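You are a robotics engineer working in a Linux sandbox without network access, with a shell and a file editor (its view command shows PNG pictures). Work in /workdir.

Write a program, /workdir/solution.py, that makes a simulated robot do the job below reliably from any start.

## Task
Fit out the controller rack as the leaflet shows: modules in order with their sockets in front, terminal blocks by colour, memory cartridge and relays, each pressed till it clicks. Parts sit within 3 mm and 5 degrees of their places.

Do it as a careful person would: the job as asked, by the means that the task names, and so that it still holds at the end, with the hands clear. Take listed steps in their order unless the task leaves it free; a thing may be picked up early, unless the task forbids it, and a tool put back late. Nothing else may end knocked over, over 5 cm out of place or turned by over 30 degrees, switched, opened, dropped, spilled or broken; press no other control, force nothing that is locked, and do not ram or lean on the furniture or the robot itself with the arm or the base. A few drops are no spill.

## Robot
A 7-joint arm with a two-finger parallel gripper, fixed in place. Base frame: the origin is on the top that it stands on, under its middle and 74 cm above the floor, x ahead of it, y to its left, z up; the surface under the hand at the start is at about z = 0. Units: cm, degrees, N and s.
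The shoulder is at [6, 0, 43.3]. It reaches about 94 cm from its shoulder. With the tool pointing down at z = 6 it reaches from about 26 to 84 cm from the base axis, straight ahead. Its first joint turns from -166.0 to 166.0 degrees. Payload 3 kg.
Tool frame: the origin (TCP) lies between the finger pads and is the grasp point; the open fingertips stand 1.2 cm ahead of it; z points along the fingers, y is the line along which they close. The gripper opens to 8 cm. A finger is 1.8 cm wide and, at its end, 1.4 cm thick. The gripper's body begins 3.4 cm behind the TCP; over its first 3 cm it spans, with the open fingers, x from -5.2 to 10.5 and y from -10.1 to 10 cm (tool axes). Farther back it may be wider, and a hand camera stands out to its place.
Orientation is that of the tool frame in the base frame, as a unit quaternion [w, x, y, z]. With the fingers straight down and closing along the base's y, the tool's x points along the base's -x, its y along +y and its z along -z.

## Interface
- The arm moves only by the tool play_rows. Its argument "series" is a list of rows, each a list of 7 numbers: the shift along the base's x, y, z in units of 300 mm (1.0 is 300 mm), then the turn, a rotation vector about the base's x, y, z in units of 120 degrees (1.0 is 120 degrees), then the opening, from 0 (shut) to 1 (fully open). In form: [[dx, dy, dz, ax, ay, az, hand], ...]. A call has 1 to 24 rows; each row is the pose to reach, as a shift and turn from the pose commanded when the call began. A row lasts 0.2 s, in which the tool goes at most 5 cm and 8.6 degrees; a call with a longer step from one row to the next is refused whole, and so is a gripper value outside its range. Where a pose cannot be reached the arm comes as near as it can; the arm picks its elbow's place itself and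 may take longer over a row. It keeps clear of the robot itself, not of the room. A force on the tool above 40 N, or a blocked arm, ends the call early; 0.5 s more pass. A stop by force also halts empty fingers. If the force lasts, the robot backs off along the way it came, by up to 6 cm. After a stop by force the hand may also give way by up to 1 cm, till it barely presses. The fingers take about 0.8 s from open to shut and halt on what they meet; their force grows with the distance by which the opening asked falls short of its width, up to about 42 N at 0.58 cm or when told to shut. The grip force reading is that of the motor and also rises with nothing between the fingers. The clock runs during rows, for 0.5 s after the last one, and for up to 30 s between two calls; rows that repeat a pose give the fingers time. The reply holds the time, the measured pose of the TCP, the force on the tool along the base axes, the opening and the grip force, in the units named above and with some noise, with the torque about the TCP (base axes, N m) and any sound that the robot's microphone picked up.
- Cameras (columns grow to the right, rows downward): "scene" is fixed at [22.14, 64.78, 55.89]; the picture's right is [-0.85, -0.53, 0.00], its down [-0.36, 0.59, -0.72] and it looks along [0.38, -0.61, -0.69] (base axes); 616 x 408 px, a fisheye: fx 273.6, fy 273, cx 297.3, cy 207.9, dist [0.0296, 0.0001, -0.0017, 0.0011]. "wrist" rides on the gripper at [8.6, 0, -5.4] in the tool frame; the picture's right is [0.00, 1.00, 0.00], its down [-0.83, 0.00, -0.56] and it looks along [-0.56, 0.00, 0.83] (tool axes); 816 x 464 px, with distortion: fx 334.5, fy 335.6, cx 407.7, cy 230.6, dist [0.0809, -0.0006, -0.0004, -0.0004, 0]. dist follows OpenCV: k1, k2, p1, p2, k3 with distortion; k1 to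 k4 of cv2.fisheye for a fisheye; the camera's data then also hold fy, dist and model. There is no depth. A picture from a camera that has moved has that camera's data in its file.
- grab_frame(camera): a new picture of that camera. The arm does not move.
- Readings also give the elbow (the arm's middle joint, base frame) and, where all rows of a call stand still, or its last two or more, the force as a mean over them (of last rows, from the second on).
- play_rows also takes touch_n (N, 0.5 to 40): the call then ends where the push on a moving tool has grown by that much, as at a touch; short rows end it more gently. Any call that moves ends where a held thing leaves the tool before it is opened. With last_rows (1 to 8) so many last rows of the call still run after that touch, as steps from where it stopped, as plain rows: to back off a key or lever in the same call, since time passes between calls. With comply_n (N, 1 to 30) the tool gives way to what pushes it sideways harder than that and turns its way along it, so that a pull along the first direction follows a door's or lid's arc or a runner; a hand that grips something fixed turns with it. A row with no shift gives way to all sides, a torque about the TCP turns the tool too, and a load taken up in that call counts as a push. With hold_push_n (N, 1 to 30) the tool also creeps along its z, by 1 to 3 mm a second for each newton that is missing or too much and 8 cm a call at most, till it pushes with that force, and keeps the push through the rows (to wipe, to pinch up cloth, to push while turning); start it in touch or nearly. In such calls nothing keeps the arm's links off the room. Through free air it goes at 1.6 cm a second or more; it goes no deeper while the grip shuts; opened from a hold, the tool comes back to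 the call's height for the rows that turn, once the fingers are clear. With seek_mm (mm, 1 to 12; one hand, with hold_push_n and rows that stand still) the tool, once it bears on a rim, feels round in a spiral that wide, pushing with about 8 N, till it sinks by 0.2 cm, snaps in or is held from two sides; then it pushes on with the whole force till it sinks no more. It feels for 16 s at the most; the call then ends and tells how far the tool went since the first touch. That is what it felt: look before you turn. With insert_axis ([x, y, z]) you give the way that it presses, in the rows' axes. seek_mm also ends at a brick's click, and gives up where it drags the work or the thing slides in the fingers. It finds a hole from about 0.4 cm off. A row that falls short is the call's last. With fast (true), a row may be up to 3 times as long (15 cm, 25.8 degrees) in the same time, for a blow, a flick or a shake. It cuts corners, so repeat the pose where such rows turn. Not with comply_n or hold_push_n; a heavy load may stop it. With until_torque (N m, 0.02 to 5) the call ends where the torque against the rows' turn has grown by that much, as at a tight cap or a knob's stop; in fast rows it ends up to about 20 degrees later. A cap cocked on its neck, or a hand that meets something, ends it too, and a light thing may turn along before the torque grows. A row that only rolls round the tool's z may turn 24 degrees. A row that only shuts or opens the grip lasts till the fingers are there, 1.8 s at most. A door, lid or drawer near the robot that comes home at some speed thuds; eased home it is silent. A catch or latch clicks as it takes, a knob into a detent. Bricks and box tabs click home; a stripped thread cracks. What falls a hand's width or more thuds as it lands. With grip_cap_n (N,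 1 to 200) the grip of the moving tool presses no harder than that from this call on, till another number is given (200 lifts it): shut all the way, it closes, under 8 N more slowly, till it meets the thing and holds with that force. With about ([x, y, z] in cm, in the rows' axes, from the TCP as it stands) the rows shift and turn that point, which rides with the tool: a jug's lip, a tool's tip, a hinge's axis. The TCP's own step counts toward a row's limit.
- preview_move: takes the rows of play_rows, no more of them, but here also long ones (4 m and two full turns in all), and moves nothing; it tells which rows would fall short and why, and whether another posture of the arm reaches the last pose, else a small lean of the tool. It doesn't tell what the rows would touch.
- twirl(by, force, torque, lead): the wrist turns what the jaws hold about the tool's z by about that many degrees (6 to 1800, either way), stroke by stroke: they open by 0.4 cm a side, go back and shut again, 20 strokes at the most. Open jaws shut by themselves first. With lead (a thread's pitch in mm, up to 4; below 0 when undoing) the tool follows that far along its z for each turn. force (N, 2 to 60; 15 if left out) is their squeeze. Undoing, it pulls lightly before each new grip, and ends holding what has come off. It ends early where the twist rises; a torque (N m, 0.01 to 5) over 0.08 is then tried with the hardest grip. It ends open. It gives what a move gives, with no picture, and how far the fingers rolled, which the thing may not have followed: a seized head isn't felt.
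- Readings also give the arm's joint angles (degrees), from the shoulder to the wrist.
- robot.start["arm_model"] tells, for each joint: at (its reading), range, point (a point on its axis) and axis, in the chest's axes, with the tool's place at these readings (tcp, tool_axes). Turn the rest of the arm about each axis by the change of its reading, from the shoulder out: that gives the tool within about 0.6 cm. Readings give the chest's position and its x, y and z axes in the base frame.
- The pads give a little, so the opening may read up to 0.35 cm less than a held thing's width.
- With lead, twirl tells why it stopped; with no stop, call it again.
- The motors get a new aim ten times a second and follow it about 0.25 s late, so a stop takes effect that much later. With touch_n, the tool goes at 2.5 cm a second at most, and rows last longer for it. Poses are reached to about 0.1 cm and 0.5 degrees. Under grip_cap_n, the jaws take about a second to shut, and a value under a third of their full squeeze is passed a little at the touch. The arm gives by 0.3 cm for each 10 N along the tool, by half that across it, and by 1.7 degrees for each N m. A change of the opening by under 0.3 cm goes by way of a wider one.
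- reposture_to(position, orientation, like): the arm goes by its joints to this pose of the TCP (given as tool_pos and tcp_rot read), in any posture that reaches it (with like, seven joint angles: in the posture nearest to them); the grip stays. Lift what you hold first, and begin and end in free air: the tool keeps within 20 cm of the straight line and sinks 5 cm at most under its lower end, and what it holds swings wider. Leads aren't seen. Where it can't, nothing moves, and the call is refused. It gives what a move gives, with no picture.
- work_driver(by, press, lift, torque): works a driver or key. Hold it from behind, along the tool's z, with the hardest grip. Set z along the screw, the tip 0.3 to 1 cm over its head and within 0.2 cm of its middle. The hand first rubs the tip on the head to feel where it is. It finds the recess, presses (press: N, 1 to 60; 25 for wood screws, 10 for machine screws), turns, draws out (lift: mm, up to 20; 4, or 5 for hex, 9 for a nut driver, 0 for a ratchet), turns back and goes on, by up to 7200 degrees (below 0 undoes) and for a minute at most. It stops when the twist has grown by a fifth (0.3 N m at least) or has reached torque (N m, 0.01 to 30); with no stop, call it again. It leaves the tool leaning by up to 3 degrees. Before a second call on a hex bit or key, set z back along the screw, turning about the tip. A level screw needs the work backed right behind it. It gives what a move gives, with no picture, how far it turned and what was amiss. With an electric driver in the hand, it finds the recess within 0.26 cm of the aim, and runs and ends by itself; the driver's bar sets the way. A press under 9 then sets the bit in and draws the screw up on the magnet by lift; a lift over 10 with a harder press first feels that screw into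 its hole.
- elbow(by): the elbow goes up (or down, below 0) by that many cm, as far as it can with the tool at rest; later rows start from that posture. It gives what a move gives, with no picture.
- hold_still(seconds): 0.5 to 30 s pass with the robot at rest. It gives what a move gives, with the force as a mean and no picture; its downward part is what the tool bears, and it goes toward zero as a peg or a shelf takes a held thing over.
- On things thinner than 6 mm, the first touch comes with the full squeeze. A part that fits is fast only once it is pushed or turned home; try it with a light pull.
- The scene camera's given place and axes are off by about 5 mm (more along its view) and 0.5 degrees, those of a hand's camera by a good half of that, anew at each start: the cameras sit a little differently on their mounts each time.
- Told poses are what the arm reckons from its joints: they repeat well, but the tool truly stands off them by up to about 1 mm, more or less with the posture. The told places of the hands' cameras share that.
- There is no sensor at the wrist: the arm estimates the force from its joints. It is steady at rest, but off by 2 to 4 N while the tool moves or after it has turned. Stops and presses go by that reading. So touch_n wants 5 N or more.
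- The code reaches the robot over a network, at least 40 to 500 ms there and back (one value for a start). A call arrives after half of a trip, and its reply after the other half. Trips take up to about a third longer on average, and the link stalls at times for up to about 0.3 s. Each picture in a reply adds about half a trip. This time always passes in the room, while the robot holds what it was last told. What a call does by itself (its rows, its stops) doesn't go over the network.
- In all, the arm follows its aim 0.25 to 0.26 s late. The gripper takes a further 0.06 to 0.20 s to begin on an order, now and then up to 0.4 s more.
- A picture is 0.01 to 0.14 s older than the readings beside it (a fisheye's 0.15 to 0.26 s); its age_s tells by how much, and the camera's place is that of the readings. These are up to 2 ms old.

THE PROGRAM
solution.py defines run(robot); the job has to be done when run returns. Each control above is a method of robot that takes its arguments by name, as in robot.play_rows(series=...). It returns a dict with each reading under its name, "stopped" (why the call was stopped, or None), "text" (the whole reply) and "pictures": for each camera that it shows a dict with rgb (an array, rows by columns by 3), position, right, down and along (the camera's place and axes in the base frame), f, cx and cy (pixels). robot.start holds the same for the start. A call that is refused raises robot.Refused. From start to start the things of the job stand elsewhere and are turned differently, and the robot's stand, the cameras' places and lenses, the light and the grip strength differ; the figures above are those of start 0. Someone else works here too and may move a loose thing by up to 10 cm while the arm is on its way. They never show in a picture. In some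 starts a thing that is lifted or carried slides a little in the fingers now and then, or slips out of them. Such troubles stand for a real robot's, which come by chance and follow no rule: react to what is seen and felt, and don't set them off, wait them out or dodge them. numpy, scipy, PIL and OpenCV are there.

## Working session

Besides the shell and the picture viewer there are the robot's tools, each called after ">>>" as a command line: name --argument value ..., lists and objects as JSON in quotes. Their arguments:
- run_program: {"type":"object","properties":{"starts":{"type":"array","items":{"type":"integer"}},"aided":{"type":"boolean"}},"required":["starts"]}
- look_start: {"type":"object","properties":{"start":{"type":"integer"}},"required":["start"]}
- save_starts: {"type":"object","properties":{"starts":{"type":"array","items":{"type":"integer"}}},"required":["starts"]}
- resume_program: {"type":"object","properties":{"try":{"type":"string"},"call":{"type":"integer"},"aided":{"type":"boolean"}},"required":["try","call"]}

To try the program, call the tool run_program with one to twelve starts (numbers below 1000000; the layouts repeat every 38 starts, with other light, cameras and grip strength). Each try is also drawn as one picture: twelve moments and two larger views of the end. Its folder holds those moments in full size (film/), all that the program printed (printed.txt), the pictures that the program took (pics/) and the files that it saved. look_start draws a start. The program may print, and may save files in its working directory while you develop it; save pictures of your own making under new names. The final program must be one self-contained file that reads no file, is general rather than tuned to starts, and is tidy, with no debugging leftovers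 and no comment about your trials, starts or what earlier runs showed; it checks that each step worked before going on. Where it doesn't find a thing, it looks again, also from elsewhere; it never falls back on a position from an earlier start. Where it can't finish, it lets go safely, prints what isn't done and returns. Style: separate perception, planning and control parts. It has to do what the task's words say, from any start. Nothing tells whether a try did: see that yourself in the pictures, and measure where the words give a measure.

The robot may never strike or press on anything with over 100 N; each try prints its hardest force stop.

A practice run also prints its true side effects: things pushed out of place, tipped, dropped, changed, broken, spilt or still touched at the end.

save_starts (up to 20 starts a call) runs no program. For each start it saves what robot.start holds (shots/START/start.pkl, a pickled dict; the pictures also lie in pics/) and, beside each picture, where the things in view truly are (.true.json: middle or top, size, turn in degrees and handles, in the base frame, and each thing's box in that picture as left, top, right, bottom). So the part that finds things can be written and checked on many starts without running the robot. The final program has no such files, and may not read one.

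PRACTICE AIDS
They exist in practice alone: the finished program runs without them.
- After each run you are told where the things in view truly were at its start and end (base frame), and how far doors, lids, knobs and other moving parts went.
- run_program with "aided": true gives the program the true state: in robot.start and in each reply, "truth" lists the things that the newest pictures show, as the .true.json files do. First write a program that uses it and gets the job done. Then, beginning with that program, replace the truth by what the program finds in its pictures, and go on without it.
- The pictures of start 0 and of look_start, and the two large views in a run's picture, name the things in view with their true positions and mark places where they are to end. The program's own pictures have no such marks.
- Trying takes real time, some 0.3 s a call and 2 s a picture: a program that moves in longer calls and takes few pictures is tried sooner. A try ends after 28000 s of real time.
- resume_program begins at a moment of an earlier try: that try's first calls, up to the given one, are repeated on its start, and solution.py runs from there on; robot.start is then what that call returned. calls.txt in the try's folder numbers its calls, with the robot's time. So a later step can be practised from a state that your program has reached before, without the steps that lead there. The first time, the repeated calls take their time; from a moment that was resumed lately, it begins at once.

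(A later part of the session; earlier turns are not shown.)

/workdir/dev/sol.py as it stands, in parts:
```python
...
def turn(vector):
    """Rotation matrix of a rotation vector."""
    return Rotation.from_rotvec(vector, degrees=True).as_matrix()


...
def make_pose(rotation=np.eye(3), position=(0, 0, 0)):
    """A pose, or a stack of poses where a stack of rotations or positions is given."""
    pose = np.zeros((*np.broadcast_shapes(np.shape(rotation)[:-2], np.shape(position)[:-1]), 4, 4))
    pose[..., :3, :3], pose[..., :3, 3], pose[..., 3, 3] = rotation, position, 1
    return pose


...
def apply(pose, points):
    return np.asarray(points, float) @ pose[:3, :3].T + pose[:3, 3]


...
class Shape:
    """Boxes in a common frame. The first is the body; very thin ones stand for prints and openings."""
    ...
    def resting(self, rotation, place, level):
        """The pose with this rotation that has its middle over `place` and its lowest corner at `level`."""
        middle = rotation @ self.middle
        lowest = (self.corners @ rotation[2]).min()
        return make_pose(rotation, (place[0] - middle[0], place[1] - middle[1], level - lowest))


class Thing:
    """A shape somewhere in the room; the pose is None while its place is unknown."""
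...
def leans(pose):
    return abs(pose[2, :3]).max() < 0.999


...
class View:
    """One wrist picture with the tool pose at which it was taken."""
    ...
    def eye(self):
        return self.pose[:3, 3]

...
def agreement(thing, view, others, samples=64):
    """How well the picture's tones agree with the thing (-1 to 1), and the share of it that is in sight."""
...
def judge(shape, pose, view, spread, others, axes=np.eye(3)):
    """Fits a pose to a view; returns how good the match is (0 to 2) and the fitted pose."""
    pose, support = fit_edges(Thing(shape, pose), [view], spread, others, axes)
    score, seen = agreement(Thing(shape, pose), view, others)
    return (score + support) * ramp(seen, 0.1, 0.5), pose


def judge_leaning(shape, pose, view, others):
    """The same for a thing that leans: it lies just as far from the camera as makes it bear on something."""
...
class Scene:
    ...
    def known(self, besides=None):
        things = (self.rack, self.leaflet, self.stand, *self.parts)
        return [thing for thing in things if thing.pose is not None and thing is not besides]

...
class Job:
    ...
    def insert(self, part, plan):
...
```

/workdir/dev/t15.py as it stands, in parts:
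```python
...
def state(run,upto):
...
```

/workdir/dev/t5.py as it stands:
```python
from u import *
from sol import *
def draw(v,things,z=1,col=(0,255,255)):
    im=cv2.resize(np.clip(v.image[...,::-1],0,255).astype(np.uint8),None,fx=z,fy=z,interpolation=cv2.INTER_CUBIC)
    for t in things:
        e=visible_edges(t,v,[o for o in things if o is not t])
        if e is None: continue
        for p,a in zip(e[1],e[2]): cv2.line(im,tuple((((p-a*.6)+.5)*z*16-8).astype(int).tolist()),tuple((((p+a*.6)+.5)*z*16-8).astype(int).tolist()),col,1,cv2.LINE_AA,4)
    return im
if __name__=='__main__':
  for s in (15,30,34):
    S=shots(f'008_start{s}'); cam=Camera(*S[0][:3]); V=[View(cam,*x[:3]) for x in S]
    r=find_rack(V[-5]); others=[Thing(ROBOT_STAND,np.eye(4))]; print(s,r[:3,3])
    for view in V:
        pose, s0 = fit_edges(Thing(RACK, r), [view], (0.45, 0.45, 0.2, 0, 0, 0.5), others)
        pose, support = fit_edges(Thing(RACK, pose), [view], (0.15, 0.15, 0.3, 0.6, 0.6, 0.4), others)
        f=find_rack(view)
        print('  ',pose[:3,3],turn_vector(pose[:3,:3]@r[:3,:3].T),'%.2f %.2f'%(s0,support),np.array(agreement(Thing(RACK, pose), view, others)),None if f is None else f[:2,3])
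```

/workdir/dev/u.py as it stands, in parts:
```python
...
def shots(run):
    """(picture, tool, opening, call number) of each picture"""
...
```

```bash
cd /workdir && cat src/d_control.py dev/rec.py dev/build.sh dev/build_drop.sh dev/t15.py dev/ed.py; ls dev; ls
```

```text
# ======================================================================================
# Control
# ======================================================================================

ROW_SHIFT_UNIT, ROW_TURN_UNIT, MOST_ROWS = 30.0, 120.0, 24
ARM_STIFFNESS = 24.0  # N per cm, downward
PARTING_PUSH, TOUCH, RIM_PUSH, HARDEST_PUSH = 6.0, 8.0, 18.0, 32.0  # N


class Arm:
    """Moves the robot and keeps its latest readings."""

    def __init__(self, robot):
        self.robot = robot
        self.asked_opening = FULL_OPENING
        self.clicks = self.pops = 0  # sounds of parts going home and coming loose
        self.read(robot.start)
        self.aim = self.pose  # the commanded pose, from which rows count

    def read(self, reply):
        self.pose = make_pose(Rotation.from_quat(np.roll(reply["tcp_rot"], -1)).as_matrix(), reply["tool_pos"])
        self.joints = np.array(reply["joint angles"], float)
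        self.opening = reply["opening"]
        self.force = np.array(reply["contact_force"], float)
        self.stopped = reply["stopped"]
        self.listen(reply)

    def listen(self, reply):
        heard = "".join(line for line in reply["text"].splitlines() if line.startswith("heard"))
        self.clicks += heard.count("snap")
        self.pops += heard.count("pop")

    def arrive(self, reply, goal):
        """Takes in the reply to a move; tells whether the move reached its goal."""
        self.read(reply)
        self.aim = self.pose if self.stopped else goal
        return self.is_at(goal, 0.3)

    def is_at(self, pose, tolerance):
        distance, angle = pose_gap(self.pose, pose)
        return distance < tolerance and angle < 1 + 4 * tolerance

    def play(self, poses, **options):
        rows = [[*(pose[:3, 3] - self.aim[:3, 3]) / ROW_SHIFT_UNIT,
                 *turn_vector(pose[:3, :3] @ self.aim[:3, :3].T) / ROW_TURN_UNIT,
                 self.asked_opening / FULL_OPENING] for pose in poses]
        return self.arrive(self.robot.play_rows(series=np.array(rows).tolist(), **options), poses[-1])

    def glide(self, *goals, step=2.5, **options):
        """Goes in straight lines through the poses, by at most `step` a row; tells whether it got to the last."""
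        poses = []
        for start, goal in zip((self.aim, *goals), goals):
            shift, spin = goal[:3, 3] - start[:3, 3], turn_vector(goal[:3, :3] @ start[:3, :3].T)
            count = int(max(length(shift) / step, length(spin) / 7)) + 1
            shares = np.arange(1, count + 1)[:, None] / count
            poses.extend(make_pose(turn(shares * spin) @ start[:3, :3], start[:3, 3] + shares * shift))
        return all(self.play(poses[k:k + MOST_ROWS], **options) for k in range(0, len(poses), MOST_ROWS))

    def swing(self, goal, joints):
        """Goes by the joints to a pose in the given posture; tells whether it got there, or None if refused."""
        orientation = np.roll(Rotation.from_matrix(goal[:3, :3]).as_quat(), 1)
        try:
            reply = self.robot.reposture_to(position=goal[:3, 3].tolist(), orientation=orientation.tolist(),
                                            like=joints.tolist())
        except self.robot.Refused:
            return None
        return self.arrive(reply, goal)

    def set_opening(self, opening):
        if opening != self.asked_opening:
            self.asked_opening = opening
            self.play([self.aim])

    def press_home(self, goal, push):
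        """Lowers the held part to its seat, feels for the socket if need be and pushes; tells whether it clicked."""
        clicks, idle = self.clicks, self.force[2]

        def height():
            return self.pose[2, 3] - goal[2, 3]

        def bear(force):
            self.glide(shifted(self.aim, (self.pose[2, 3] - force / ARM_STIFFNESS - self.aim[2, 3]) * Z), step=0.15)

        self.glide(goal, step=0.25, touch_n=RIM_PUSH)
        note("   down", self.pose[:3, 3] - goal[:3, 3], self.force - idle * Z, self.clicks - clicks)
        if self.clicks == clicks and RIM_HEIGHT < height() < RIM_HEIGHT + 0.7:
            self.play([self.aim] * 3, hold_push_n=10, seek_mm=2, insert_axis=(-Z).tolist())
            self.aim = self.pose
            note("   seek", self.pose[:3, 3] - goal[:3, 3], self.force - idle * Z, self.clicks - clicks)
        for force in (push, push + 8):
            if self.clicks == clicks and height() < RIM_HEIGHT + 0.1 and self.opening > EMPTY_OPENING:
                bear(min(force + ARM_STIFFNESS * max(height(), 0), HARDEST_PUSH))
                note("   push", self.pose[:3, 3] - goal[:3, 3], self.force - idle * Z, self.clicks - clicks)
        if self.clicks > clicks:
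            bear(PARTING_PUSH)
        return self.clicks > clicks

    def photograph(self):
        """A wrist picture at rest, with the tool's pose and the opening."""
        self.read(self.robot.hold_still(seconds=0.5))
        reply = self.robot.grab_frame(camera="wrist")
        self.listen(reply)
        return reply["pictures"]["wrist"], self.pose, self.opening


# ---- development only: records every call
_plain_run = run


def run(robot):
    import pickle, time, traceback, zlib
    log = []
    out = open("debug.txt", "w")
    def note(*a):
        __import__("builtins").print(*a, file=out, flush=True)
    def both(*a):
        note("#", *a); __import__("builtins").print(*a)
    globals()["note"], globals()["print"] = note, both
    np.set_printoptions(precision=2, suppress=True, linewidth=200)
    def pack(r):
        r = dict(r)
        if r.get("pictures"):
            p = dict(r["pictures"]["wrist"]); p["rgb"] = cv2.imencode(".png", np.asarray(p["rgb"], np.uint8))[1]
            r["pictures"] = {"wrist": p}
        return r
    class Rec:
        start, Refused = robot.start, robot.Refused
        def __getattr__(self, name):
            def call(**kw):
                t = time.time()
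                if len(log) > 650: raise RuntimeError('call cap')
                try:
                    r = getattr(robot, name)(**kw)
                except robot.Refused as e:
                    log.append((name, kw, str(e), time.time() - t)); note("   [%d refused %s: %s]" % (len(log), name, e)); raise
                log.append((name, kw, pack(r), time.time() - t))
                odd = [l for l in r["text"].splitlines() if not l.startswith(("time_s", "tool_pos", "tcp_rot", "contact_force", "mean force", "wrist_torque", "opening", "grasp_force", "joint", "elbow", "chest", "taken", "stops so far"))]
                if odd and name != "preview_move": note("   [%d %s: %s]" % (len(log), name, " | ".join(odd).replace("; the commanded pose now lies on the row's line, as far along as the tool got", "").replace("the force on the tool changed by as much as was asked", "touch").replace("; the commanded pose is now the measured one", "; reset").replace("the tool went since the first touch", "went").replace("it sank and bears again, or is held from two sides", "sank").replace("stopped in row", "row")))
                return r
            return call
    globals()["LOG"] = log
    states, plain_look = {}, Job.look
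    def look(j):
        v = plain_look(j)
        states[len(log)] = (dict(j.camera.__dict__), j.scene.rack.pose, j.scene.leaflet.pose, j.scene.bare.copy(), [{k: getattr(b, k) for k in ('pose', 'seated', 'sighting', 'last_place', 'disturbed')} for b in j.scene.parts], j.arm.joints)
        return v
    Job.look = look
    t0, c0 = time.time(), time.process_time()
    try:
        _plain_run(Rec())
    except Exception:
        note(traceback.format_exc()); print(traceback.format_exc()[-200:])
    finally:
        note("real %.0f cpu %.0f calls %d" % (time.time() - t0, time.process_time() - c0, len(log)))
        pickle.dump((pack(robot.start), log), open("log.pkl", "wb"))
        pickle.dump(states, open("states.pkl", "wb"))
cd /workdir; python3 - <<'P'
import glob
s='\n\n'.join(open(f).read() for f in sorted(glob.glob('src/*.py')))
open('dev/sol.py','w').write(s+'\n\nLOG=[]\ndef note(*a): pass\n')
open('solution.py','w').write(s+open('dev/rec.py').read())
P
cd /workdir; sh dev/build.sh; sed -i 's/len(log) > 650/len(log) > 900/' solution.py; cat dev/drop.py >> solution.py; echo "SEED, MOST_DROPS, DROP_CHANCE = ${1:-0}, ${2:-8}, ${3:-0.25}" >> solution.py
# seat hypothesis: block present / absent
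from replay import *
import sol
def port(j):
    """a job's state, as objects of the current build"""
    class R: start=j.robot.start
    n=sol.Job(R); n.camera.__dict__.update(j.camera.__dict__)
    n.scene.rack.pose,n.scene.leaflet.pose,n.scene.bare=j.scene.rack.pose,j.scene.leaflet.pose,j.scene.bare
    for a,b in zip(n.scene.parts,j.scene.parts):
        for k in ('pose','seated','sighting','last_place','disturbed'): setattr(a,k,getattr(b,k,False))
    n.arm.joints=j.arm.joints
    return n
def state(run,upto):
    f=f'/workdir/dev/state_{run}_{upto}.pkl'
    g=f'/workdir/runs/{run}/states.pkl'
    if not os.path.exists(f) and not os.path.exists(g):
        j,m=replay(run,upto)
        pickle.dump((j.camera.__dict__,j.scene.rack.pose,j.scene.leaflet.pose,j.scene.bare,[{k:getattr(b,k,False) for k in ('pose','seated','sighting','last_place','disturbed')} for b in j.scene.parts],j.arm.joints),open(f,'wb'))
    cam,r,l,bare,parts,q=pickle.load(open(g,'rb'))[upto] if os.path.exists(g) else pickle.load(open(f,'rb'))
    class R: start=load(run)[0]
    n=sol.Job(R); n.camera.__dict__.update(cam); n.scene.rack.pose,n.scene.leaflet.pose,n.scene.bare=r,l,bare; n.arm.joints=q
    for a,b in zip(n.scene.parts,parts): a.__dict__.update(b)
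    return n
if __name__=='__main__':
    for a in sys.argv[1:]:
        run,c=a.split(':'); state(run,int(c))
def sub(f,a,b):
    f={'M':'a_models','P':'b_perception','L':'c_planning','C':'d_control','J':'e_job'}[f]; f=f'/workdir/src/{f}.py'
    s=open(f).read(); assert s.count(a)==1,(f,a,s.count(a)); open(f,'w').write(s.replace(a,b))
def between(f,a,b,new):
    g={'M':'a_models','P':'b_perception','L':'c_planning','C':'d_control','J':'e_job'}[f]; g=f'/workdir/src/{g}.py'
    s=open(g).read(); assert s.count(a)==1,(a,s.count(a)); i=s.index(a); k=s.index(b,i); open(g,'w').write(s[:i]+new+s[k:])
basic.py
brief.sh
build.sh
build_drop.sh
cart.pkl
col.py
drop.py
ed.py
fixed.pkl
fixed_t6.pkl
g2.py
geofit.py
hand.py
hand2.py
inhand.pkl
layouts.py
montage.py
moved.py
pops.py
racks.pkl
racks0.pkl
rec.py
replay.py
show.py
slides.py
sol.py
solution_011.py
solution_020.py
src_018
state_018_start45_376.pkl
state_018_start50_370.pkl
state_018_start51_180.pkl
sum.sh
t1.py
t10.py
t11.py
t12.py
t13.py
t14.py
t15.py
t16.py
t17.py
t18.py
t19.py
t2.py
t20.py
t21.py
t22.py
t23.py
t24.py
t25.py
t3.py
t4.py
t5.py
t6.py
t7.py
t8.py
t9.py
u.py
dev
pics
runs
shots
solution.py
src
start0
v
```

```bash
cd /workdir && cat dev/t23.py dev/replay.py dev/u.py dev/brief.sh dev/sum.sh dev/drop.py dev/t19.py dev/t7.py; ls runs | tail -14
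```

```text
# t23.py RUN:call,call ...: pictures with the believed scene drawn in
from t15 import *
from t5 import *
I=[];N=[]
for a in sys.argv[1:]:
    run,cs=a.split(':');S={x[3]:x for x in shots(run)};K=sorted(S)
    for c in map(int,cs.split(',')):
        c=min(K,key=lambda k:abs(k-c))
        j=state(run,K[min(K.index(c)+1,len(K)-1)]);v=View(j.camera,*S[c][:3])
        I.append(draw(v,[p for p in j.scene.parts if p.pose is not None and not p.seated]));N.append(f'{run[9:]}:{c}')
n=len(I);cv2.imwrite('v/a.png',montage(I,min(n,2) if n<5 else 3,1 if n<3 else .8 if n<5 else .62,N))
from u import *
import importlib.util
class Halt(BaseException): pass
def module(run):
    spec=importlib.util.spec_from_file_location('old',f'/workdir/runs/{run}/solution.py');m=importlib.util.module_from_spec(spec);spec.loader.exec_module(m)
    m.note=lambda *a:None; m.LOG=[]; return m
def replay(run,upto,m=None,verbose=False):
    m=m or module(run); st,log=load(run)
    if verbose: m.note=print
    class R:
        start=st
        class Refused(Exception): pass
        def __getattr__(s,name):
            def call(**kw):
                i=len(m.LOG)
                if i>=min(upto,len(log)): raise Halt
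                assert log[i][0]==name,(i,name,log[i][0]); m.LOG.append(0)
                if isinstance(log[i][2],str): raise R.Refused(log[i][2])
                return log[i][2]
            return call
    j=m.Job(R())
    try:
        if hasattr(m,'_recorded_run'):
            m._recorded_run=lambda r:j.carry_out(); m.run(j.robot)
        else: j.carry_out()
    except Halt: pass
    return j,m
import pickle,cv2,numpy as np,sys,json,glob,os
sys.path.insert(0,'/workdir/dev');sys.path.insert(0,'/workdir')
from montage import montage
np.set_printoptions(precision=3,suppress=True,linewidth=160)
def L(run,n): return pickle.load(open(f'/workdir/runs/{run}/{n}.pkl','rb'))['pictures']['wrist']
def bgr(p): return np.ascontiguousarray(p['rgb'][...,::-1])
def proj(p,X):
    X=np.asarray(X,float);d=X-p['position'];z=d@p['along'];x=d@p['right']/z;y=d@p['down']/z
    k1,k2,p1,p2,k3=p['dist'];r=x*x+y*y;f=1+k1*r+k2*r*r+k3*r**3
    return np.stack([p['cx']+p['f']*(x*f+2*p1*x*y+p2*(r+2*x*x)),p['cy']+p['fy']*(y*f+p1*(r+2*y*y)+2*p2*x*y)],-1)
def rect(p,c,ex,ey,w,h,res):
    u=(np.arange(int(w*res))+.5)/res-w/2;v=(np.arange(int(h*res))+.5)/res-h/2
    X=np.array(c,float)+u[None,:,None]*np.array(ex)-v[:,None,None]*np.array(ey)
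    m=proj(p,X).astype(np.float32)
    return cv2.remap(bgr(p),m[...,0],m[...,1],cv2.INTER_CUBIC)
def top(p,c,yaw,w,h,res):
    a=np.radians(yaw);return rect(p,c,[np.cos(a),np.sin(a),0],[-np.sin(a),np.cos(a),0],w,h,res)
def unpack(r):
    if isinstance(r,dict) and r.get('pictures'):
        r=dict(r);p=dict(r['pictures']['wrist']);p['rgb']=cv2.imdecode(p['rgb'],1);r['pictures']={'wrist':p}
    return r
def load(run):
    st,log=pickle.load(open(f'/workdir/runs/{run}/log.pkl','rb'))
    return unpack(st),[(n,k,unpack(r),t) for n,k,r,t in log]
def shots(run):
    """(picture, tool, opening, call number) of each picture"""
    from basic import quat_R
    st,log=load(run);out=[];s=st
    def pose(s):
        T=np.eye(4);T[:3,:3]=quat_R(s['tcp_rot']);T[:3,3]=s['tool_pos'];return T
    out.append((st['pictures']['wrist'],pose(st),st['opening'],0))
    for i,(n,k,r,t) in enumerate(log):
        if isinstance(r,str): continue
        if 'tool_pos' in r: s=r
        if r.get('pictures'): out.append((r['pictures']['wrist'],pose(s),s['opening'],i+1))
    return out
# brief.sh RUN FROMLINE COUNT
grep -v "^look\|  rack\|slid?\|swing short\|row.*touch\]" /workdir/runs/$1/debug.txt | sed 's/  */ /g; s/\[ /[/g; s/ \]/]/g; s/-0\. /0 /g; s/\. / /g; s/\.\]/]/g; s/ terminal block//; s/ module//' | tail -n ${2:-40} | head -n ${3:-1000} | cut -c1-150
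cd /workdir/runs; for d in $1*; do f=$d/debug.txt; echo "$d $(tail -n1 $f) $(for k in '   grip' '   down' '   seek' '   set' DROP SLIP 'not conf' 'no route' 'no plan' 'refused rep' MISSED 'LET GO' 'NOT IN' hemmed PRESS Error 'heard: pop' 'out of reach' limit; do c=$(grep -c "$k" $f); [ $c -gt 0 ] && printf '%s=%s ' "$(echo $k)" $c; done)"; done


# ---- development only: lets parts fall on purpose
_recorded_run = run


def run(robot):
    rng = np.random.default_rng(int(np.asarray(robot.start["pictures"]["wrist"]["rgb"]).sum()) + SEED)
    plain_swing = Arm.swing
    count = [0]
    def swing(self, goal, joints):
        if self.asked_opening == 0 and self.opening > 0.5 and count[0] < MOST_DROPS and rng.random() < DROP_CHANCE:
            count[0] += 1
            K = Kinematics(robot.start)
            mid = self.joints + min(1, rng.uniform(0.5, 1.15)) * (joints - self.joints)
            plain_swing(self, K.tool_at(mid), mid)
            note("DROP at", self.pose[:3, 3])
            self.set_opening(min(8, self.opening + 1.0))
            self.glide(shifted(self.aim, 4 * Z))
            self.set_opening(0)
            return False
        return plain_swing(self, goal, joints)
    Arm.swing = swing
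    _recorded_run(robot)
# share of awkward resting poses with no plan
from t7 import *
rg=np.random.default_rng(int(sys.argv[1]));n=0;bad=0
for it in range(int(sys.argv[2])):
    s=int(rg.integers(38)); j=setup(s); sc=j.scene; k=int(rg.integers(12)); p=sc.parts[k]
    for o in sc.parts[:k]: o.pose=o.seats(sc.rack.pose)[0]; o.seated=True
    ob=Obstacles(sc.known(p)); ob.centres[-1,2]-=5
    while True:
        R=turn(Z*rg.uniform(0,360))@[UPRIGHT,*ON_A_SIDE,UPSIDE_DOWN][rg.integers(6)]
        place=apply(sc.rack.pose,(rg.uniform(-20,20),rg.uniform(-14,26),0))
        h=sc.heights_around(place,0.3).min(); pose=p.shape.resting(R,place,h)
        c=ob.clearance(p.shape,shifted(pose,0.03*Z)[None],2)[0]
        if 0<c<1 and apply(invert(sc.leaflet.pose),place)[2]>0: break
    p.pose=pose; q=j.kinematics.inverse(make_pose(TOOL_DOWN,sc.rack.pose[:3,3]+20*Z)[None])[0][0]
    t0=time.time(); a=j.planner.transfer(p,grasps_of(p.shape,pose),True,q,[]); b=a or j.planner.transfer(p,rough_grasps(p.shape,pose),False,q,[])
    n+=1
    if not a:
        bad+=not b
        near=min(sc.known(p),key=lambda o:9 if o is sc.rack else gap_to_part(o.shape,p.shape,(invert(o.pose)@pose)[None],9)[0])
        print(s,p.name,apply(invert(sc.rack.pose),p.middle).round(1),pose[2,:3].round(),getattr(near,'name','leaf' if near is sc.leaflet else '-'),'rough %.0f'%b.grasp.cost if b else 'NONE','%.0fs'%(time.time()-t0),flush=True)
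print(n,bad)
# offline planning on the true layouts
from u import *
import sol
from sol import *
from layouts import truth
import time
racks,leaf=pickle.load(open('dev/fixed.pkl','rb'))
def setup(s):
    class R: start=pickle.load(open(f'shots/{s}/start.pkl','rb'))
    j=Job(R); sc=j.scene; sc.rack.pose=racks[s]
    T=truth(s)
    for p in sc.parts:
        for t in T:
            if p.name.startswith(t['name']): p.pose=make_pose(turn(Z*t['yaw']),(*t['centre'][:2],0)); T.remove(t); break
    if s in leaf: sc.leaflet.pose=leaf[s]
    else:
        for t in T:
            if t['name']=='leaflet': sc.leaflet.pose=make_pose(turn(Z*t['yaw']),(*t['centre'][:2],0))@make_pose(LEAFLET_LEAN,(0,-9.65,.15))
        if sc.leaflet.pose is None: sc.leaflet.pose=sc.rack.pose@make_pose(LEAFLET_LEAN,(0,20,.15))
    sc.bare[:]=True
    return j
if __name__=='__main__':
  for s in map(int,sys.argv[1:]):
    j=setup(s); sc=j.scene; q=j.kinematics.inverse(make_pose(TOOL_DOWN,sc.rack.pose[:3,3]+20*Z)[None])[0][0]; o=[];t0=time.time()
    for p in sc.parts:
        if p.pose is None: o.append('?'); p.pose=p.seats(sc.rack.pose)[0]; p.seated=True; continue
        txt=p.name[:3]
        for k in range(3):
            t=j.planner.fetch(p,True,q,[])
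            if t is None: txt+=':NONE'; break
            r1=j.planner.route(q,t.pick.posture,t.grasp.opening)
            p.pose=None
            r2=j.planner.route(t.pick.posture,t.place.posture,t.grasp.width,Thing(p.shape,invert(t.grasp.hold)))
            p.pose=t.target;q=t.place.posture
            if t.cost>4.5 or r1 is None or r2 is None: txt+=':%s%.0f%s/t%.0f%s'%('' if t.seats else 'S',t.cost,'xyz'[abs(t.grasp.hold[:3,1]).argmax()],angle_between(t.pick.contact[:3,2],-Z),'' if r1 is not None and r2 is not None else ' NOROUTE%d%d'%(r1 is None,r2 is None))
            if t.seats: break
        p.pose=p.seats(sc.rack.pose)[0]; p.seated=True
        if ':' in txt: o.append(txt)
    print(s,'%.0fs'%(time.time()-t0),' '.join(o),flush=True)
020_start145
020_start146
020_start147
021_start195
021_start202
021_start204
021_start211
021_start216
021_start219
021_start226
021_start227
021_start45
021_start50
021_start51
```

```bash
cd /workdir && grep -n "processor" runs/021_start204/debug.txt | cut -c1-220 | head -60
```

```text
9:record processor module 1.76 74 [32.   80.52  3.1 ] [  0.   0. -60.]
34:plan processor module 14.8 False [ 0.   -1.75  5.76] [1. 0. 0.] [ 0.    0.52 -0.86] 4.2 [  78.   69.   -3.   63.  -39.   32. -102.]
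36:plan processor module 14.8 False [ 0.   -1.75  5.76] [1. 0. 0.] [ 0.    0.52 -0.86] 4.2 [  78.   69.   -3.   63.  -39.   32. -102.]
38:deliver processor module 11.8 False [ 3.01 54.72  7.96] [93. 50.  0. 96.  1. 65.  2.]
41:SLIPPED processor module [ 2.93 56.49 14.36] 0.0
43:record processor module 1.73 27 [ 2.97 54.77  3.1 ] [   0.   -0. -180.]
44:plan processor module 0.3 True [ 0.   -0.01  5.2 ] [ 0. -1.  0.] [ 0.  0. -1.] 6.8 [ 93.  35.   0. 125.   0.  21.  93.]
46:plan processor module 0.2 True [ 0.   -0.01  5.2 ] [ 0. -1.  0.] [ 0.  0. -1.] 6.8 [ 93.  35.   0. 125.   0.  21.  93.]
48:deliver processor module 0.2 True [24.   56.99 14.02] [ 72.  35.  -0. 115.  -0.  29. -17.]
51:SLIPPED processor module [20.78 55.27 18.01] 0.0
53:record processor module 1.52 43 [ 9.2 55.7  2.9] [70. 68. 68.]
55:plan processor module 14.1 False [0.   2.43 3.29] [-1. -0.  0.] [ 0.   -0.77 -0.64] 4.2 [  72.   43.    2.  110.   51.   51. -145.]
57:record processor module 1.59 15 [ 9.12 55.7   2.89] [ 68. -71. -71.]
58:plan processor module 15.7 False [0.   2.67 3.35] [1. 0. 0.] [ 0.   -0.57 -0.82] 4.2 [108.  50.  -2. 104. -57.  65. -29.]
60:plan processor module 15.6 False [0.   2.67 3.35] [1. 0. 0.] [ 0.   -0.57 -0.82] 4.2 [107.  50.  -2. 104. -57.  65. -29.]
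62:deliver processor module 12.0 False [ 3.01 52.69  5.52] [  93.   53.    0.   95.    2.   67. -178.]
65:SLIPPED processor module [ 4.27 60.5  20.08] 0.0
69:record processor module 1.48 37 [ 6.35 54.68  1.6 ] [-124.    8.  124.]
70:plan processor module 11.9 True [-0.47 -0.01  5.05] [0. 1. 0.] [ 0.57  0.   -0.82] 6.8 [112.  57.  -2.  95. -49.  69. -27.]
72:plan processor module 11.6 True [-0.47 -0.01  5.05] [0. 1. 0.] [ 0.57  0.   -0.82] 6.8 [112.  57.  -2.  95. -49.  69. -27.]
74:deliver processor module 6.8 True [24.   57.44 13.82] [  76.   54.   -0.   79.   -8.   82. -191.]
77:SLIPPED processor module [16.58 58.81 20.92] 0.0
79:record processor module 1.19 77 [17.68 52.39  2.94] [-113.  -23. -136.]
80:plan processor module 14.3 False [ 1.16 -0.01  3.25] [0. 1. 0.] [-0.86  0.   -0.52] 6.8 [  72.   43.    1.  107.   17.   50. -130.]
82:record processor module 1.31 26 [18.1  52.16  2.6 ] [ 64.  63. -50.]
83:plan processor module 15.6 False [-1.17 -0.01  3.22] [ 0. -1.  0.] [ 0.91  0.   -0.41] 6.8 [ 82.  39.  -2. 141.   7. -24. -33.]
85:record processor module 1.64 15 [17.94 52.38  2.52] [-103.  -17. -137.]
86:plan processor module 12.5 False [ 1.16 -0.01  3.25] [0. 1. 0.] [-0.86  0.   -0.52] 6.8 [  73.   40.    2.  115.   18.   38. -134.]
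88:record processor module 1.32 25 [18.17 52.16  2.65] [ 63.  63. -50.]
89:plan processor module 15.6 False [-1.17 -0.01  3.22] [ 0. -1.  0.] [ 0.91  0.   -0.41] 6.8 [ 81.  39.  -1. 141.   7. -23. -34.]
91:record processor module 1.64 15 [17.94 52.38  2.5 ] [ 134.   12. -102.]
92:plan processor module 18.0 False [-1.13 -0.01  5.  ] [0. 1. 0.] [ 0.77  0.   -0.64] 6.8 [100.  45.  -2. 119. -81.  54. -23.]
94:plan processor module 17.7 False [-1.13 -0.01  5.  ] [0. 1. 0.] [ 0.77  0.   -0.64] 6.8 [100.  45.  -2. 120. -81.  54. -24.]
96:deliver processor module 14.1 False [ 3.01 50.96  7.46] [  93.   54.    0.   91.    2.   79. -178.]
100:SLIPPED processor module [ 2.98 50.97 19.49] 0.0
105:record processor module 1.36 48 [ 7.1 58.2  1.6] [ 114.   24. -114.]
107:plan processor module 17.7 False [-1.1  -0.01  3.32] [0. 1. 0.] [ 0.67  0.   -0.74] 6.8 [105.  46.  -3. 113. -81.  46. -28.]
109:record processor module 1.72 15 [ 7.31 58.15  2.28] [ 116.   41. -123.]
110:plan processor module 16.6 False [-1.16 -0.01  3.25] [ 0. -1.  0.] [ 0.86  0.   -0.52] 6.8 [119.  53. -10. 114.  86. -23.   7.]
113:plan processor module 16.3 False [-1.16 -0.01  3.25] [ 0. -1.  0.] [ 0.86  0.   -0.52] 6.8 [119.  53. -10. 114.  86. -23.   7.]
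115:deliver processor module 13.4 False [ 3.84 35.82  5.48] [ 78.  46.   2. 121.  30.  69.   9.]
119:LET GO processor module
122:record processor module 1.17 83 [ 3.25 34.96  2.9 ] [85. 36. 36.]
123:plan processor module 24.5 False [0.  1.9 3.1] [-0.  0. -1.] [ 0. -1.  0.] 7.2 [ 95.  21.   0. 160.  -0.  -2.  49.]
125:record processor module 1.21 41 [ 2.98 34.96  3.1 ] [   0.    0. -134.]
126:plan processor module 0.4 True [ 0.   -0.01  5.2 ] [ 0. -1.  0.] [ 0.  0. -1.] 6.8 [ 95.  20.   0. 161.  -0.  -1.  49.]
128:deliver processor module 0.3 True [24.   56.95 14.02] [ 72.  35.   0. 116.   0.  29. -18.]
136:deliver processor module 0.0 True [24.02 56.89 14.04] [ 72.  35.   0. 116.   0.  28. -18.]
144:deliver processor module 0.0 True [24.02 56.92 14.06] [ 72.  35.  -0. 116.  -0.  29. -18.]
152:deliver processor module 9.3 False [ 3.02 55.92  7.46] [ 93.  41.  -0. 120.  -0.  19.   3.]
158:plan processor module 0.2 True [ 0.   -0.01  5.2 ] [ 0. -1.  0.] [ 0.  0. -1.] 6.8 [ 93.  36.   0. 122.   0.  22.   3.]
160:plan processor module 0.2 True [ 0.   -0.01  5.2 ] [ 0. -1.  0.] [ 0.  0. -1.] 6.8 [ 93.  36.   0. 122.   0.  22.   3.]
162:deliver processor module 0.1 True [24.   57.   14.01] [ 72.  35.   0. 115.   0.  29. -18.]
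170:deliver processor module 0.0 True [24.02 57.04 14.06] [ 72.  36.   0. 115.   0.  30. -18.]
173:SLIPPED processor module [24.08 57.05 18.22] 0.0
181:record processor module 1.18 95 [22.63 56.78  6.05] [82. 89. 54.]
182:plan processor module 24.0 False [0.   3.36 1.55] [-1. -0.  0.] [ 0.   -0.86 -0.52] 4.2 [  56.   58.    2.   78.   39.   85. -141.]
184:not confirmed processor module
192:record processor module 1.28 301 [-13.1   78.16   3.1 ] [ 0. -0. 12.]
193:plan processor module 11.2 False [ 0.   -0.08  5.19] [-1. -0. -0.] [ 0.    0.28 -0.96] 4.2 [104.  64.  -0.  72.  -1.  28.   3.]
```

```bash
cd /workdir && sed -n 115,200p runs/021_start204/debug.txt | cut -c1-170
```

```text
deliver processor module 13.4 False [ 3.84 35.82  5.48] [ 78.  46.   2. 121.  30.  69.   9.]
look 160 [ 3.8 35.9  5.5]
  slid? 0.77 0.76 0.02 0.22
  in hand 0.92 [-0.02  0.02  0.02] [ 0.32  0.07 -0.25]
LET GO processor module
   [161 play_rows: row 12: touch]
look 167 [ 0.15 34.4  21.33]
record processor module 1.17 83 [ 3.25 34.96  2.9 ] [85. 36. 36.]
plan processor module 24.5 False [0.  1.9 3.1] [-0.  0. -1.] [ 0. -1.  0.] 7.2 [ 95.  21.   0. 160.  -0.  -2.  49.]
look 171 [ 3.26 35.   10.37]
record processor module 1.21 41 [ 2.98 34.96  3.1 ] [   0.    0. -134.]
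plan processor module 0.4 True [ 0.   -0.01  5.2 ] [ 0. -1.  0.] [ 0.  0. -1.] 6.8 [ 95.  20.   0. 161.  -0.  -1.  49.]
   grip 5.8 5.81 [-0.01 -0.05  0.02] [1.5 1.4 0.4]
deliver processor module 0.3 True [24.   56.95 14.02] [ 72.  35.   0. 116.   0.  29. -18.]
look 178 [24.   56.99 13.96]
  slid? 1.41 1.42 0.01 0.2
  in hand 1.56 [-0.06  0.02  0.02] [-0.02  0.26  0.02]
  rack 0.95 [ 0.01 -0.04 -0.  ]
   down [0.01 0.09 0.68] [-3.8 -2.8 10.4] 0
   [181 play_rows: went: [0.32, 0.12, 0.0]]
   seek [0.32 0.23 0.69] [-1.1  0.5  4.5] 0
deliver processor module 0.0 True [24.02 56.89 14.04] [ 72.  35.   0. 116.   0.  28. -18.]
look 185 [24.03 56.88 14.06]
  slid? 1.44 1.45 0.01 0.12
  in hand 1.59 [ 0.04 -0.    0.02] [-0.06 -0.43  0.05]
  rack 0.94 [ 0.02 -0.02  0.01]
   down [0.03 0.11 0.65] [-1.5 -4.6 13.4] 0
   [188 play_rows: went: [0.25, 0.09, 0.0]]
   seek [0.28 0.19 0.64] [-1.1  1.2  7.2] 0
deliver processor module 0.0 True [24.02 56.92 14.06] [ 72.  35.  -0. 116.  -0.  29. -18.]
look 192 [24.07 56.91 14.07]
  slid? 1.45 1.45 0.0 0.02
  in hand 1.60 [ 0.01 -0.   -0.  ] [-0.03 -0.05  0.02]
  rack 0.96 [-0.01 -0.01  0.  ]
   down [0.04 0.12 0.64] [-0.5 -3.  14.6] 0
   [195 play_rows: went: [0.33, 0.06, 0.0]]
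   seek [0.38 0.18 0.65] [-2.3  0.2  8.4] 0
deliver processor module 9.3 False [ 3.02 55.92  7.46] [ 93.  41.  -0. 120.  -0.  19.   3.]
look 200 [ 3.01 55.97  7.48]
  slid? 1.48 1.50 0.0 0.02
  in hand 1.63 [ 0.    0.   -0.01] [ 0.02 -0.05 -0.01]
   [201 play_rows: row 10: touch]
   set [-0.01  0.01 -0.01] [-0.1  0.9 -1.3]
plan processor module 0.2 True [ 0.   -0.01  5.2 ] [ 0. -1.  0.] [ 0.  0. -1.] 6.8 [ 93.  36.   0. 122.   0.  22.   3.]
look 206 [ 3.07 55.97 10.81]
plan processor module 0.2 True [ 0.   -0.01  5.2 ] [ 0. -1.  0.] [ 0.  0. -1.] 6.8 [ 93.  36.   0. 122.   0.  22.   3.]
   grip 5.8 5.81 [-0.02  0.    0.01] [-1.  -0.7  0.2]
deliver processor module 0.1 True [24.   57.   14.01] [ 72.  35.   0. 115.   0.  29. -18.]
look 213 [23.98 57.03 14.01]
  slid? 1.44 1.44 0.03 0.83
  in hand 1.59 [0.04 0.02 0.05] [ 0.09 -0.25  0.  ]
  rack 0.95 [-0.    0.   -0.01]
   down [0.01 0.09 0.67] [ 0.4 -2.3 16.1] 0
   [216 play_rows: went: [0.18, 0.08, 0.01]]
   seek [0.18 0.19 0.66] [-2.3  1.5  8.6] 0
deliver processor module 0.0 True [24.02 57.04 14.06] [ 72.  36.   0. 115.   0.  30. -18.]
DROP at [24.18 57.07 14.24]
swing short [24.02 57.04 14.06] [24.08 57.05 18.22]
SLIPPED processor module [24.08 57.05 18.22] 0.0
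look 225 [22.22 57.4  21.37]
look 228 [28.39 56.64 28.98]
look 231 [24.33 70.34 27.06]
look 234 [24.3  30.37 27.04]
look 237 [20.7  36.8  25.72]
look 240 [22.27 57.37 21.35]
look 243 [28.38 56.71 28.99]
record processor module 1.18 95 [22.63 56.78  6.05] [82. 89. 54.]
plan processor module 24.0 False [0.   3.36 1.55] [-1. -0.  0.] [ 0.   -0.86 -0.52] 4.2 [  56.   58.    2.   78.   39.   85. -141.]
look 247 [27.08 57.52 13.01]
not confirmed processor module
look 252 [20.78 57.18 21.4 ]
look 255 [26.88 56.38 28.93]
look 258 [24.29 70.34 27.07]
look 261 [24.35 30.36 27.05]
look 264 [20.78 36.85 25.7 ]
look 267 [20.79 57.1  21.36]
look 270 [26.97 56.41 28.98]
record processor module 1.28 301 [-13.1   78.16   3.1 ] [ 0. -0. 12.]
plan processor module 11.2 False [ 0.   -0.08  5.19] [-1. -0. -0.] [ 0.    0.28 -0.96] 4.2 [104.  64.  -0.  72.  -1.  28.   3.]
look 274 [-12.74  76.54  10.59]
not confirmed processor module
look 278 [-10.42  77.82  21.27]
look 281 [-3.29 75.14 27.43]
look 284 [24.32 70.36 27.06]
look 287 [24.36 30.34 27.06]
look 290 [20.79 36.81 25.73]
```

```bash
cd /workdir && python3 dev/t23.py 021_start204:160,167,171,206,225,247
```

```text
(no output)
```

View /workdir/v/a.png

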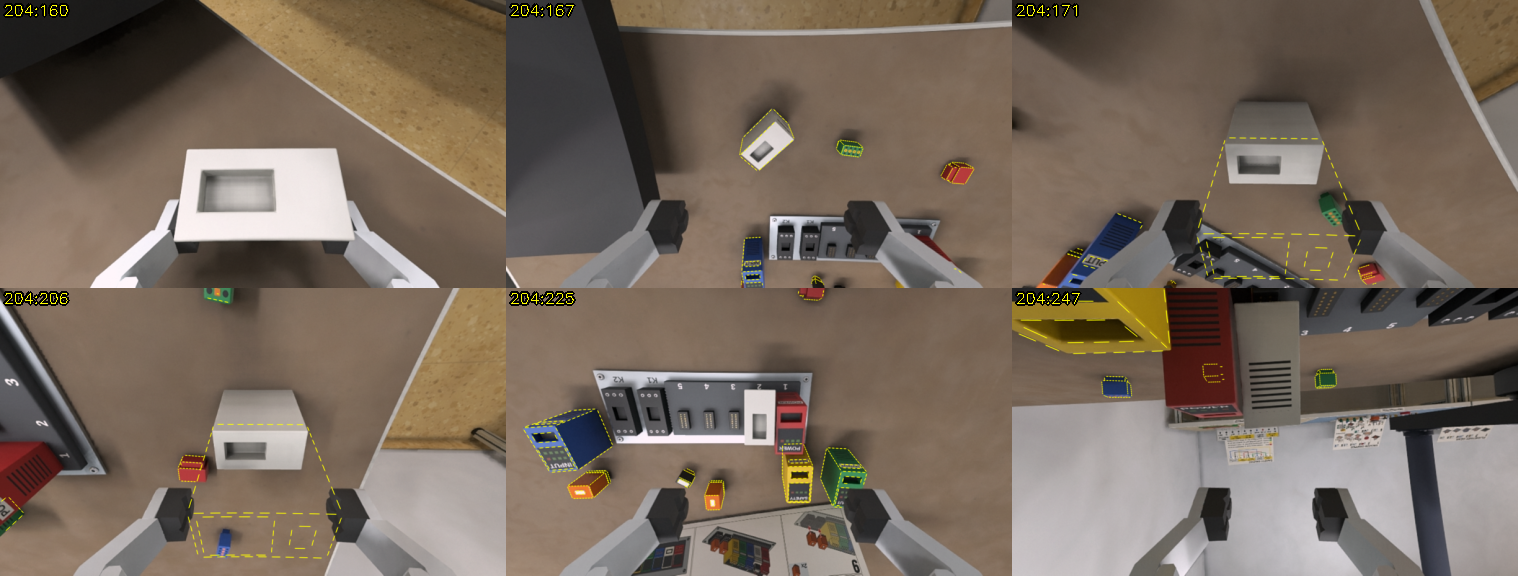

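```bash
cd /workdir && cat > dev/t26.py <<'E'
# scores of the look-alike poses of a module
from t15 import *
from sol import *
def flips(shape):
    R=[a@b for a in (np.eye(3),turn(Z*180)) for b in [turn(X*t) for t in (0,90,180,270)]]
    return R
def test(run,c,k,pose=None,tone=None):
    S={x[3]:x for x in shots(run)};K=sorted(S);c=min(K,key=lambda q:abs(q-c))
    j=state(run,c);v=View(j.camera,*S[c][:3]);p=j.scene.parts[k]
    if pose is None:
        pose=state(run,K[K.index(c)+1]).scene.parts[k].pose
        if pose is None: pose=p.pose
    if pose is None: print(c,'none');return
    sh=p.shape
    if tone is not None:
        b=list(sh.boxes);b[-1]=(b[-1][0],b[-1][1],sh.tones[0] if tone=='body' else tone,0);sh=Shape(b)
    o=j.scene.known(p);out=[]
    mid=apply(pose,sh.middle);lev=apply(pose,sh.corners)[:,2].min()
    for R in flips(sh):
        g=sh.resting(pose[:3,:3]@R,mid,lev)
        q,f=judge_leaning(sh,g,v,o) if leans(pose) else judge(sh,g,v,(.25,.25,0,0,0,4),o)
        out.append('%.2f(%.2f)'%(q,agreement(Thing(sh,f),v,o)[0]))
    print(run,c,tone,' '.join(out))
if __name__=='__main__':
    P=make_pose(turn(Z*-134),(2.98,34.96,0))
    for t in (None,'body'):
        for c in (167,171): test('021_start204',c,1,P,t)
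        test('021_start204',206,1,state('021_start204',206).scene.parts[1].pose,t)
E
python3 dev/t26.py; grep -n "input\|^look" runs/021_start226/debug.txt | cut -c1-150 | sed -n 20,90p
```

```text
021_start204 167 None 1.13(0.41) 1.34(0.78) 1.36(0.54) 1.33(0.79) 1.09(0.41) 1.43(0.80) 1.55(0.64) 1.34(0.81)
021_start204 171 None 1.22(0.52) 1.25(0.80) 1.40(0.60) 1.14(0.79) 1.20(0.50) 1.23(0.80) 1.54(0.71) 1.20(0.82)
021_start204 206 None 1.31(0.63) 1.44(0.83) 1.46(0.70) 1.40(0.82) 1.28(0.60) 1.44(0.83) 1.55(0.80) 1.35(0.85)
021_start204 167 body 1.13(0.41) 1.34(0.78) 1.66(0.85) 1.37(0.82) 1.09(0.41) 1.46(0.84) 1.75(0.85) 1.34(0.81)
021_start204 171 body 1.22(0.52) 1.25(0.80) 1.62(0.82) 1.14(0.79) 1.20(0.50) 1.23(0.80) 1.66(0.83) 1.20(0.82)
021_start204 206 body 1.31(0.63) 1.44(0.83) 1.68(0.93) 1.40(0.82) 1.28(0.60) 1.44(0.83) 1.72(0.93) 1.35(0.85)
72:look 91 [50.89 37.51 22.04]
73:look 94 [52.34 31.69 29.67]
74:record input module 1.57 46 [49.28 54.8   1.6 ] [ 57. -76.  57.]
75:plan input module 9.7 True [ 1.46 -0.01  3.25] [0. 1. 0.] [-0.86  0.   -0.52] 6.8 [ 27.  56.  19. 109. -24.  -9. -15.]
76:look 98 [48.45 51.89  7.87]
77:plan input module 9.4 True [ 1.46 -0.01  3.25] [0. 1. 0.] [-0.86  0.   -0.52] 6.8 [ 27.  56.  19. 109. -24.  -9. -15.]
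79:deliver input module 8.3 True [52.11 36.02 12.04] [ 101.   73.  -43.  125.   50.  -24. -141.]
80:look 106 [52.08 35.99 12.04]
85:deliver input module 7.6 True [52.12 36.04 12.07] [ 101.   73.  -43.  125.   49.  -24. -140.]
88:SLIPPED input module [52.12 36.06 16.07] 0.0
89:look 117 [53.88 37.64 22.04]
90:record input module 1.75 25 [53.62 36.07  4.91] [ -0.   2. 180.]
91:plan input module 0.3 True [ 0.   -0.01  5.2 ] [ 0. -1.  0.] [ 0.  0. -1.] 6.8 [ 38.  38.  -0. 114.  -2.  29.  40.]
92:look 121 [53.57 36.29 12.67]
93:plan input module 0.0 True [ 0.   -0.01  5.2 ] [ 0. -1.  0.] [ 0.  0. -1.] 6.8 [ 38.  38.  -0. 114.  -2.  29.  40.]
95:deliver input module 0.0 True [53.58 36.02 14.03] [ 37.  35.  -0. 116.  -0.  29.  37.]
98:SLIPPED input module [53.58 36.   18.01] 0.0
99:look 132 [52.67 37.53 22.06]
100:record input module 1.54 26 [49.8  37.33  3.71] [-11. -95.   6.]
101:plan input module 10.5 True [ 1.1  -0.01  5.03] [ 0. -1. -0.] [-0.67  0.   -0.74] 6.8 [  58.   42.   -2.  123. -100.   49.  -32.]
102:look 137 [43.36 38.48  7.87]
103:record input module 1.72 15 [49.74 37.31  3.51] [121.   8. 119.]
104:plan input module 22.5 False [ 0.6  -0.01  3.06] [0. 1. 0.] [-0.99  0.    0.14] 6.8 [  45.   40.   -2.  115.  -24.   30. -113.]
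105:look 141 [49.05 38.58  9.53]
106:record input module 1.69 14 [49.69 37.31  3.5 ] [ 123.  -16. -123.]
107:plan input module 12.9 True [-0.47 -0.01  5.05] [0. 1. 0.] [ 0.57  0.   -0.82] 6.8 [  59.   43.   -2.  122. -100.   51.  -31.]
108:look 145 [43.2  38.41  7.09]
109:record input module 1.70 15 [49.73 37.27  3.54] [120.   8. 120.]
110:plan input module 22.5 False [ 0.6  -0.01  3.06] [0. 1. 0.] [-0.99  0.    0.14] 6.8 [  46.   40.   -2.  115.  -25.   30. -111.]
111:look 149 [48.95 38.52  9.55]
112:record input module 1.66 14 [49.68 37.31  3.51] [ 122.  -16. -123.]
113:plan input module 12.9 True [-0.47 -0.01  5.05] [0. 1. 0.] [ 0.57  0.   -0.82] 6.8 [  59.   43.   -2.  122. -100.   50.  -31.]
114:look 153 [43.22 38.4   7.09]
115:record input module 1.73 15 [49.75 37.3   3.5 ] [120.   8. 120.]
116:plan input module 22.5 False [ 0.6  -0.01  3.06] [0. 1. 0.] [-0.99  0.    0.14] 6.8 [  46.   40.   -2.  115.  -25.   30. -112.]
117:look 157 [48.97 38.53  9.5 ]
118:record input module 1.66 14 [49.67 37.3   3.51] [ 122.  -16. -123.]
120:plan input module 12.8 True [-0.47 -0.01  5.05] [0. 1. 0.] [ 0.57  0.   -0.82] 6.8 [  59.   43.   -2.  122. -100.   50.  -31.]
121:look 161 [43.19 38.4   7.15]
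122:record input module 1.72 15 [49.74 37.3   3.51] [120.   8. 120.]
123:plan input module 22.5 False [ 0.6  -0.01  3.06] [0. 1. 0.] [-0.99  0.    0.14] 6.8 [  46.   40.   -2.  115.  -25.   30. -112.]
124:look 165 [48.96 38.51  9.58]
125:record input module 1.63 14 [49.68 37.3   3.52] [ 123.  -16. -123.]
126:plan input module 12.9 True [-0.47 -0.01  5.05] [0. 1. 0.] [ 0.57  0.   -0.82] 6.8 [  59.   43.   -2.  122. -100.   51.  -31.]
127:look 169 [43.19 38.38  7.08]
128:record input module 1.72 15 [49.74 37.29  3.51] [120.   8. 120.]
129:plan input module 22.5 False [ 0.6  -0.01  3.06] [0. 1. 0.] [-0.99  0.    0.14] 6.8 [  46.   40.   -2.  115.  -25.   30. -111.]
130:look 173 [48.93 38.47  9.56]
131:record input module 1.70 14 [49.66 37.29  3.5 ] [ 123.  -16. -123.]
132:plan input module 12.9 True [-0.47 -0.01  5.05] [0. 1. 0.] [ 0.57  0.   -0.82] 6.8 [  59.   43.   -2.  122. -100.   51.  -31.]
133:look 177 [43.15 38.35  7.1 ]
134:record input module 1.67 15 [49.74 37.3   3.54] [120.   8. 120.]
135:plan input module 22.5 False [ 0.6  -0.01  3.06] [0. 1. 0.] [-0.99  0.    0.14] 6.8 [  46.   40.   -2.  115.  -25.   30. -112.]
136:look 181 [48.92 38.5   9.55]
137:record input module 1.64 14 [49.66 37.29  3.51] [ 122.  -16. -123.]
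138:plan input module 12.8 True [-0.47 -0.01  5.05] [0. 1. 0.] [ 0.57  0.   -0.82] 6.8 [  59.   43.   -2.  122. -100.   50.  -31.]
139:look 185 [43.17 38.41  7.15]
140:record input module 1.69 15 [49.73 37.29  3.53] [120.   8. 120.]
141:plan input module 22.5 False [ 0.6  -0.01  3.06] [0. 1. 0.] [-0.99  0.    0.14] 6.8 [  46.   40.   -2.  115.  -25.   30. -111.]
142:look 189 [48.94 38.55  9.56]
143:record input module 1.69 14 [49.66 37.3   3.54] [ 122.  -16. -123.]
144:plan input module 12.8 True [-0.47 -0.01  5.05] [0. 1. 0.] [ 0.57  0.   -0.82] 6.8 [  59.   43.   -2.  122. -100.   50.  -31.]
145:look 193 [43.18 38.43  7.13]
146:record input module 1.71 15 [49.74 37.28  3.51] [120.   8. 120.]
147:plan input module 22.5 False [ 0.6  -0.01  3.06] [0. 1. 0.] [-0.99  0.    0.14] 6.8 [  46.   40.   -2.  115.  -25.   30. -112.]
148:look 197 [48.98 38.54  9.52]
149:record input module 1.65 14 [49.67 37.29  3.49] [ 122.  -16. -123.]
150:plan input module 12.9 True [-0.47 -0.01  5.05] [0. 1. 0.] [ 0.57  0.   -0.82] 6.8 [  59.   43.   -2.  122. -100.   50.  -31.]
151:look 201 [43.23 38.38  7.09]
152:record input module 1.72 15 [49.76 37.29  3.51] [120.   8. 120.]
153:plan input module 22.5 False [ 0.6  -0.01  3.06] [0. 1. 0.] [-0.99  0.    0.14] 6.8 [  46.   40.   -2.  115.  -25.   30. -112.]
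```

```bash
cd /workdir && python3 dev/t23.py 021_start226:94,132,137,141 && cat > /tmp/a.py <<'E'
import sys;sys.path.insert(0,'dev')
from t26 import *
for t in (None,'body'):
    for c in (94,132,137,141): test('021_start226',c,2,None,t)
E
python3 /tmp/a.py
```

```text
021_start226 94 None 1.79(0.89) 1.46(0.75) 1.66(0.82) 1.36(0.68) 1.42(0.66) 1.43(0.72) 1.77(0.86) 1.32(0.72)
021_start226 132 None 1.85(0.93) 1.36(0.75) 1.85(0.93) 1.33(0.78) 1.85(0.93) 1.33(0.78) 1.85(0.92) 1.55(0.86)
021_start226 137 None 1.90(0.96) 1.50(0.85) 1.75(0.87) 1.26(0.81) 1.88(0.94) 1.73(0.86) 1.89(0.97) 1.72(0.86)
021_start226 141 None 1.87(0.97) 1.31(0.75) 1.44(0.81) 1.47(0.82) 1.78(0.97) 1.31(0.75) 1.47(0.81) 1.47(0.82)
021_start226 94 body 1.79(0.89) 1.46(0.75) 1.62(0.80) 1.33(0.66) 1.42(0.66) 1.41(0.70) 1.69(0.79) 1.32(0.72)
021_start226 132 body 1.85(0.93) 1.36(0.77) 1.85(0.93) 1.33(0.78) 1.85(0.93) 1.33(0.78) 1.85(0.92) 1.55(0.86)
021_start226 137 body 1.88(0.94) 1.50(0.85) 1.75(0.87) 1.26(0.81) 1.88(0.94) 1.73(0.86) 1.89(0.97) 1.72(0.86)
021_start226 141 body 1.86(0.97) 1.31(0.75) 1.44(0.81) 1.47(0.82) 1.79(0.97) 1.31(0.75) 1.47(0.81) 1.47(0.82)
```

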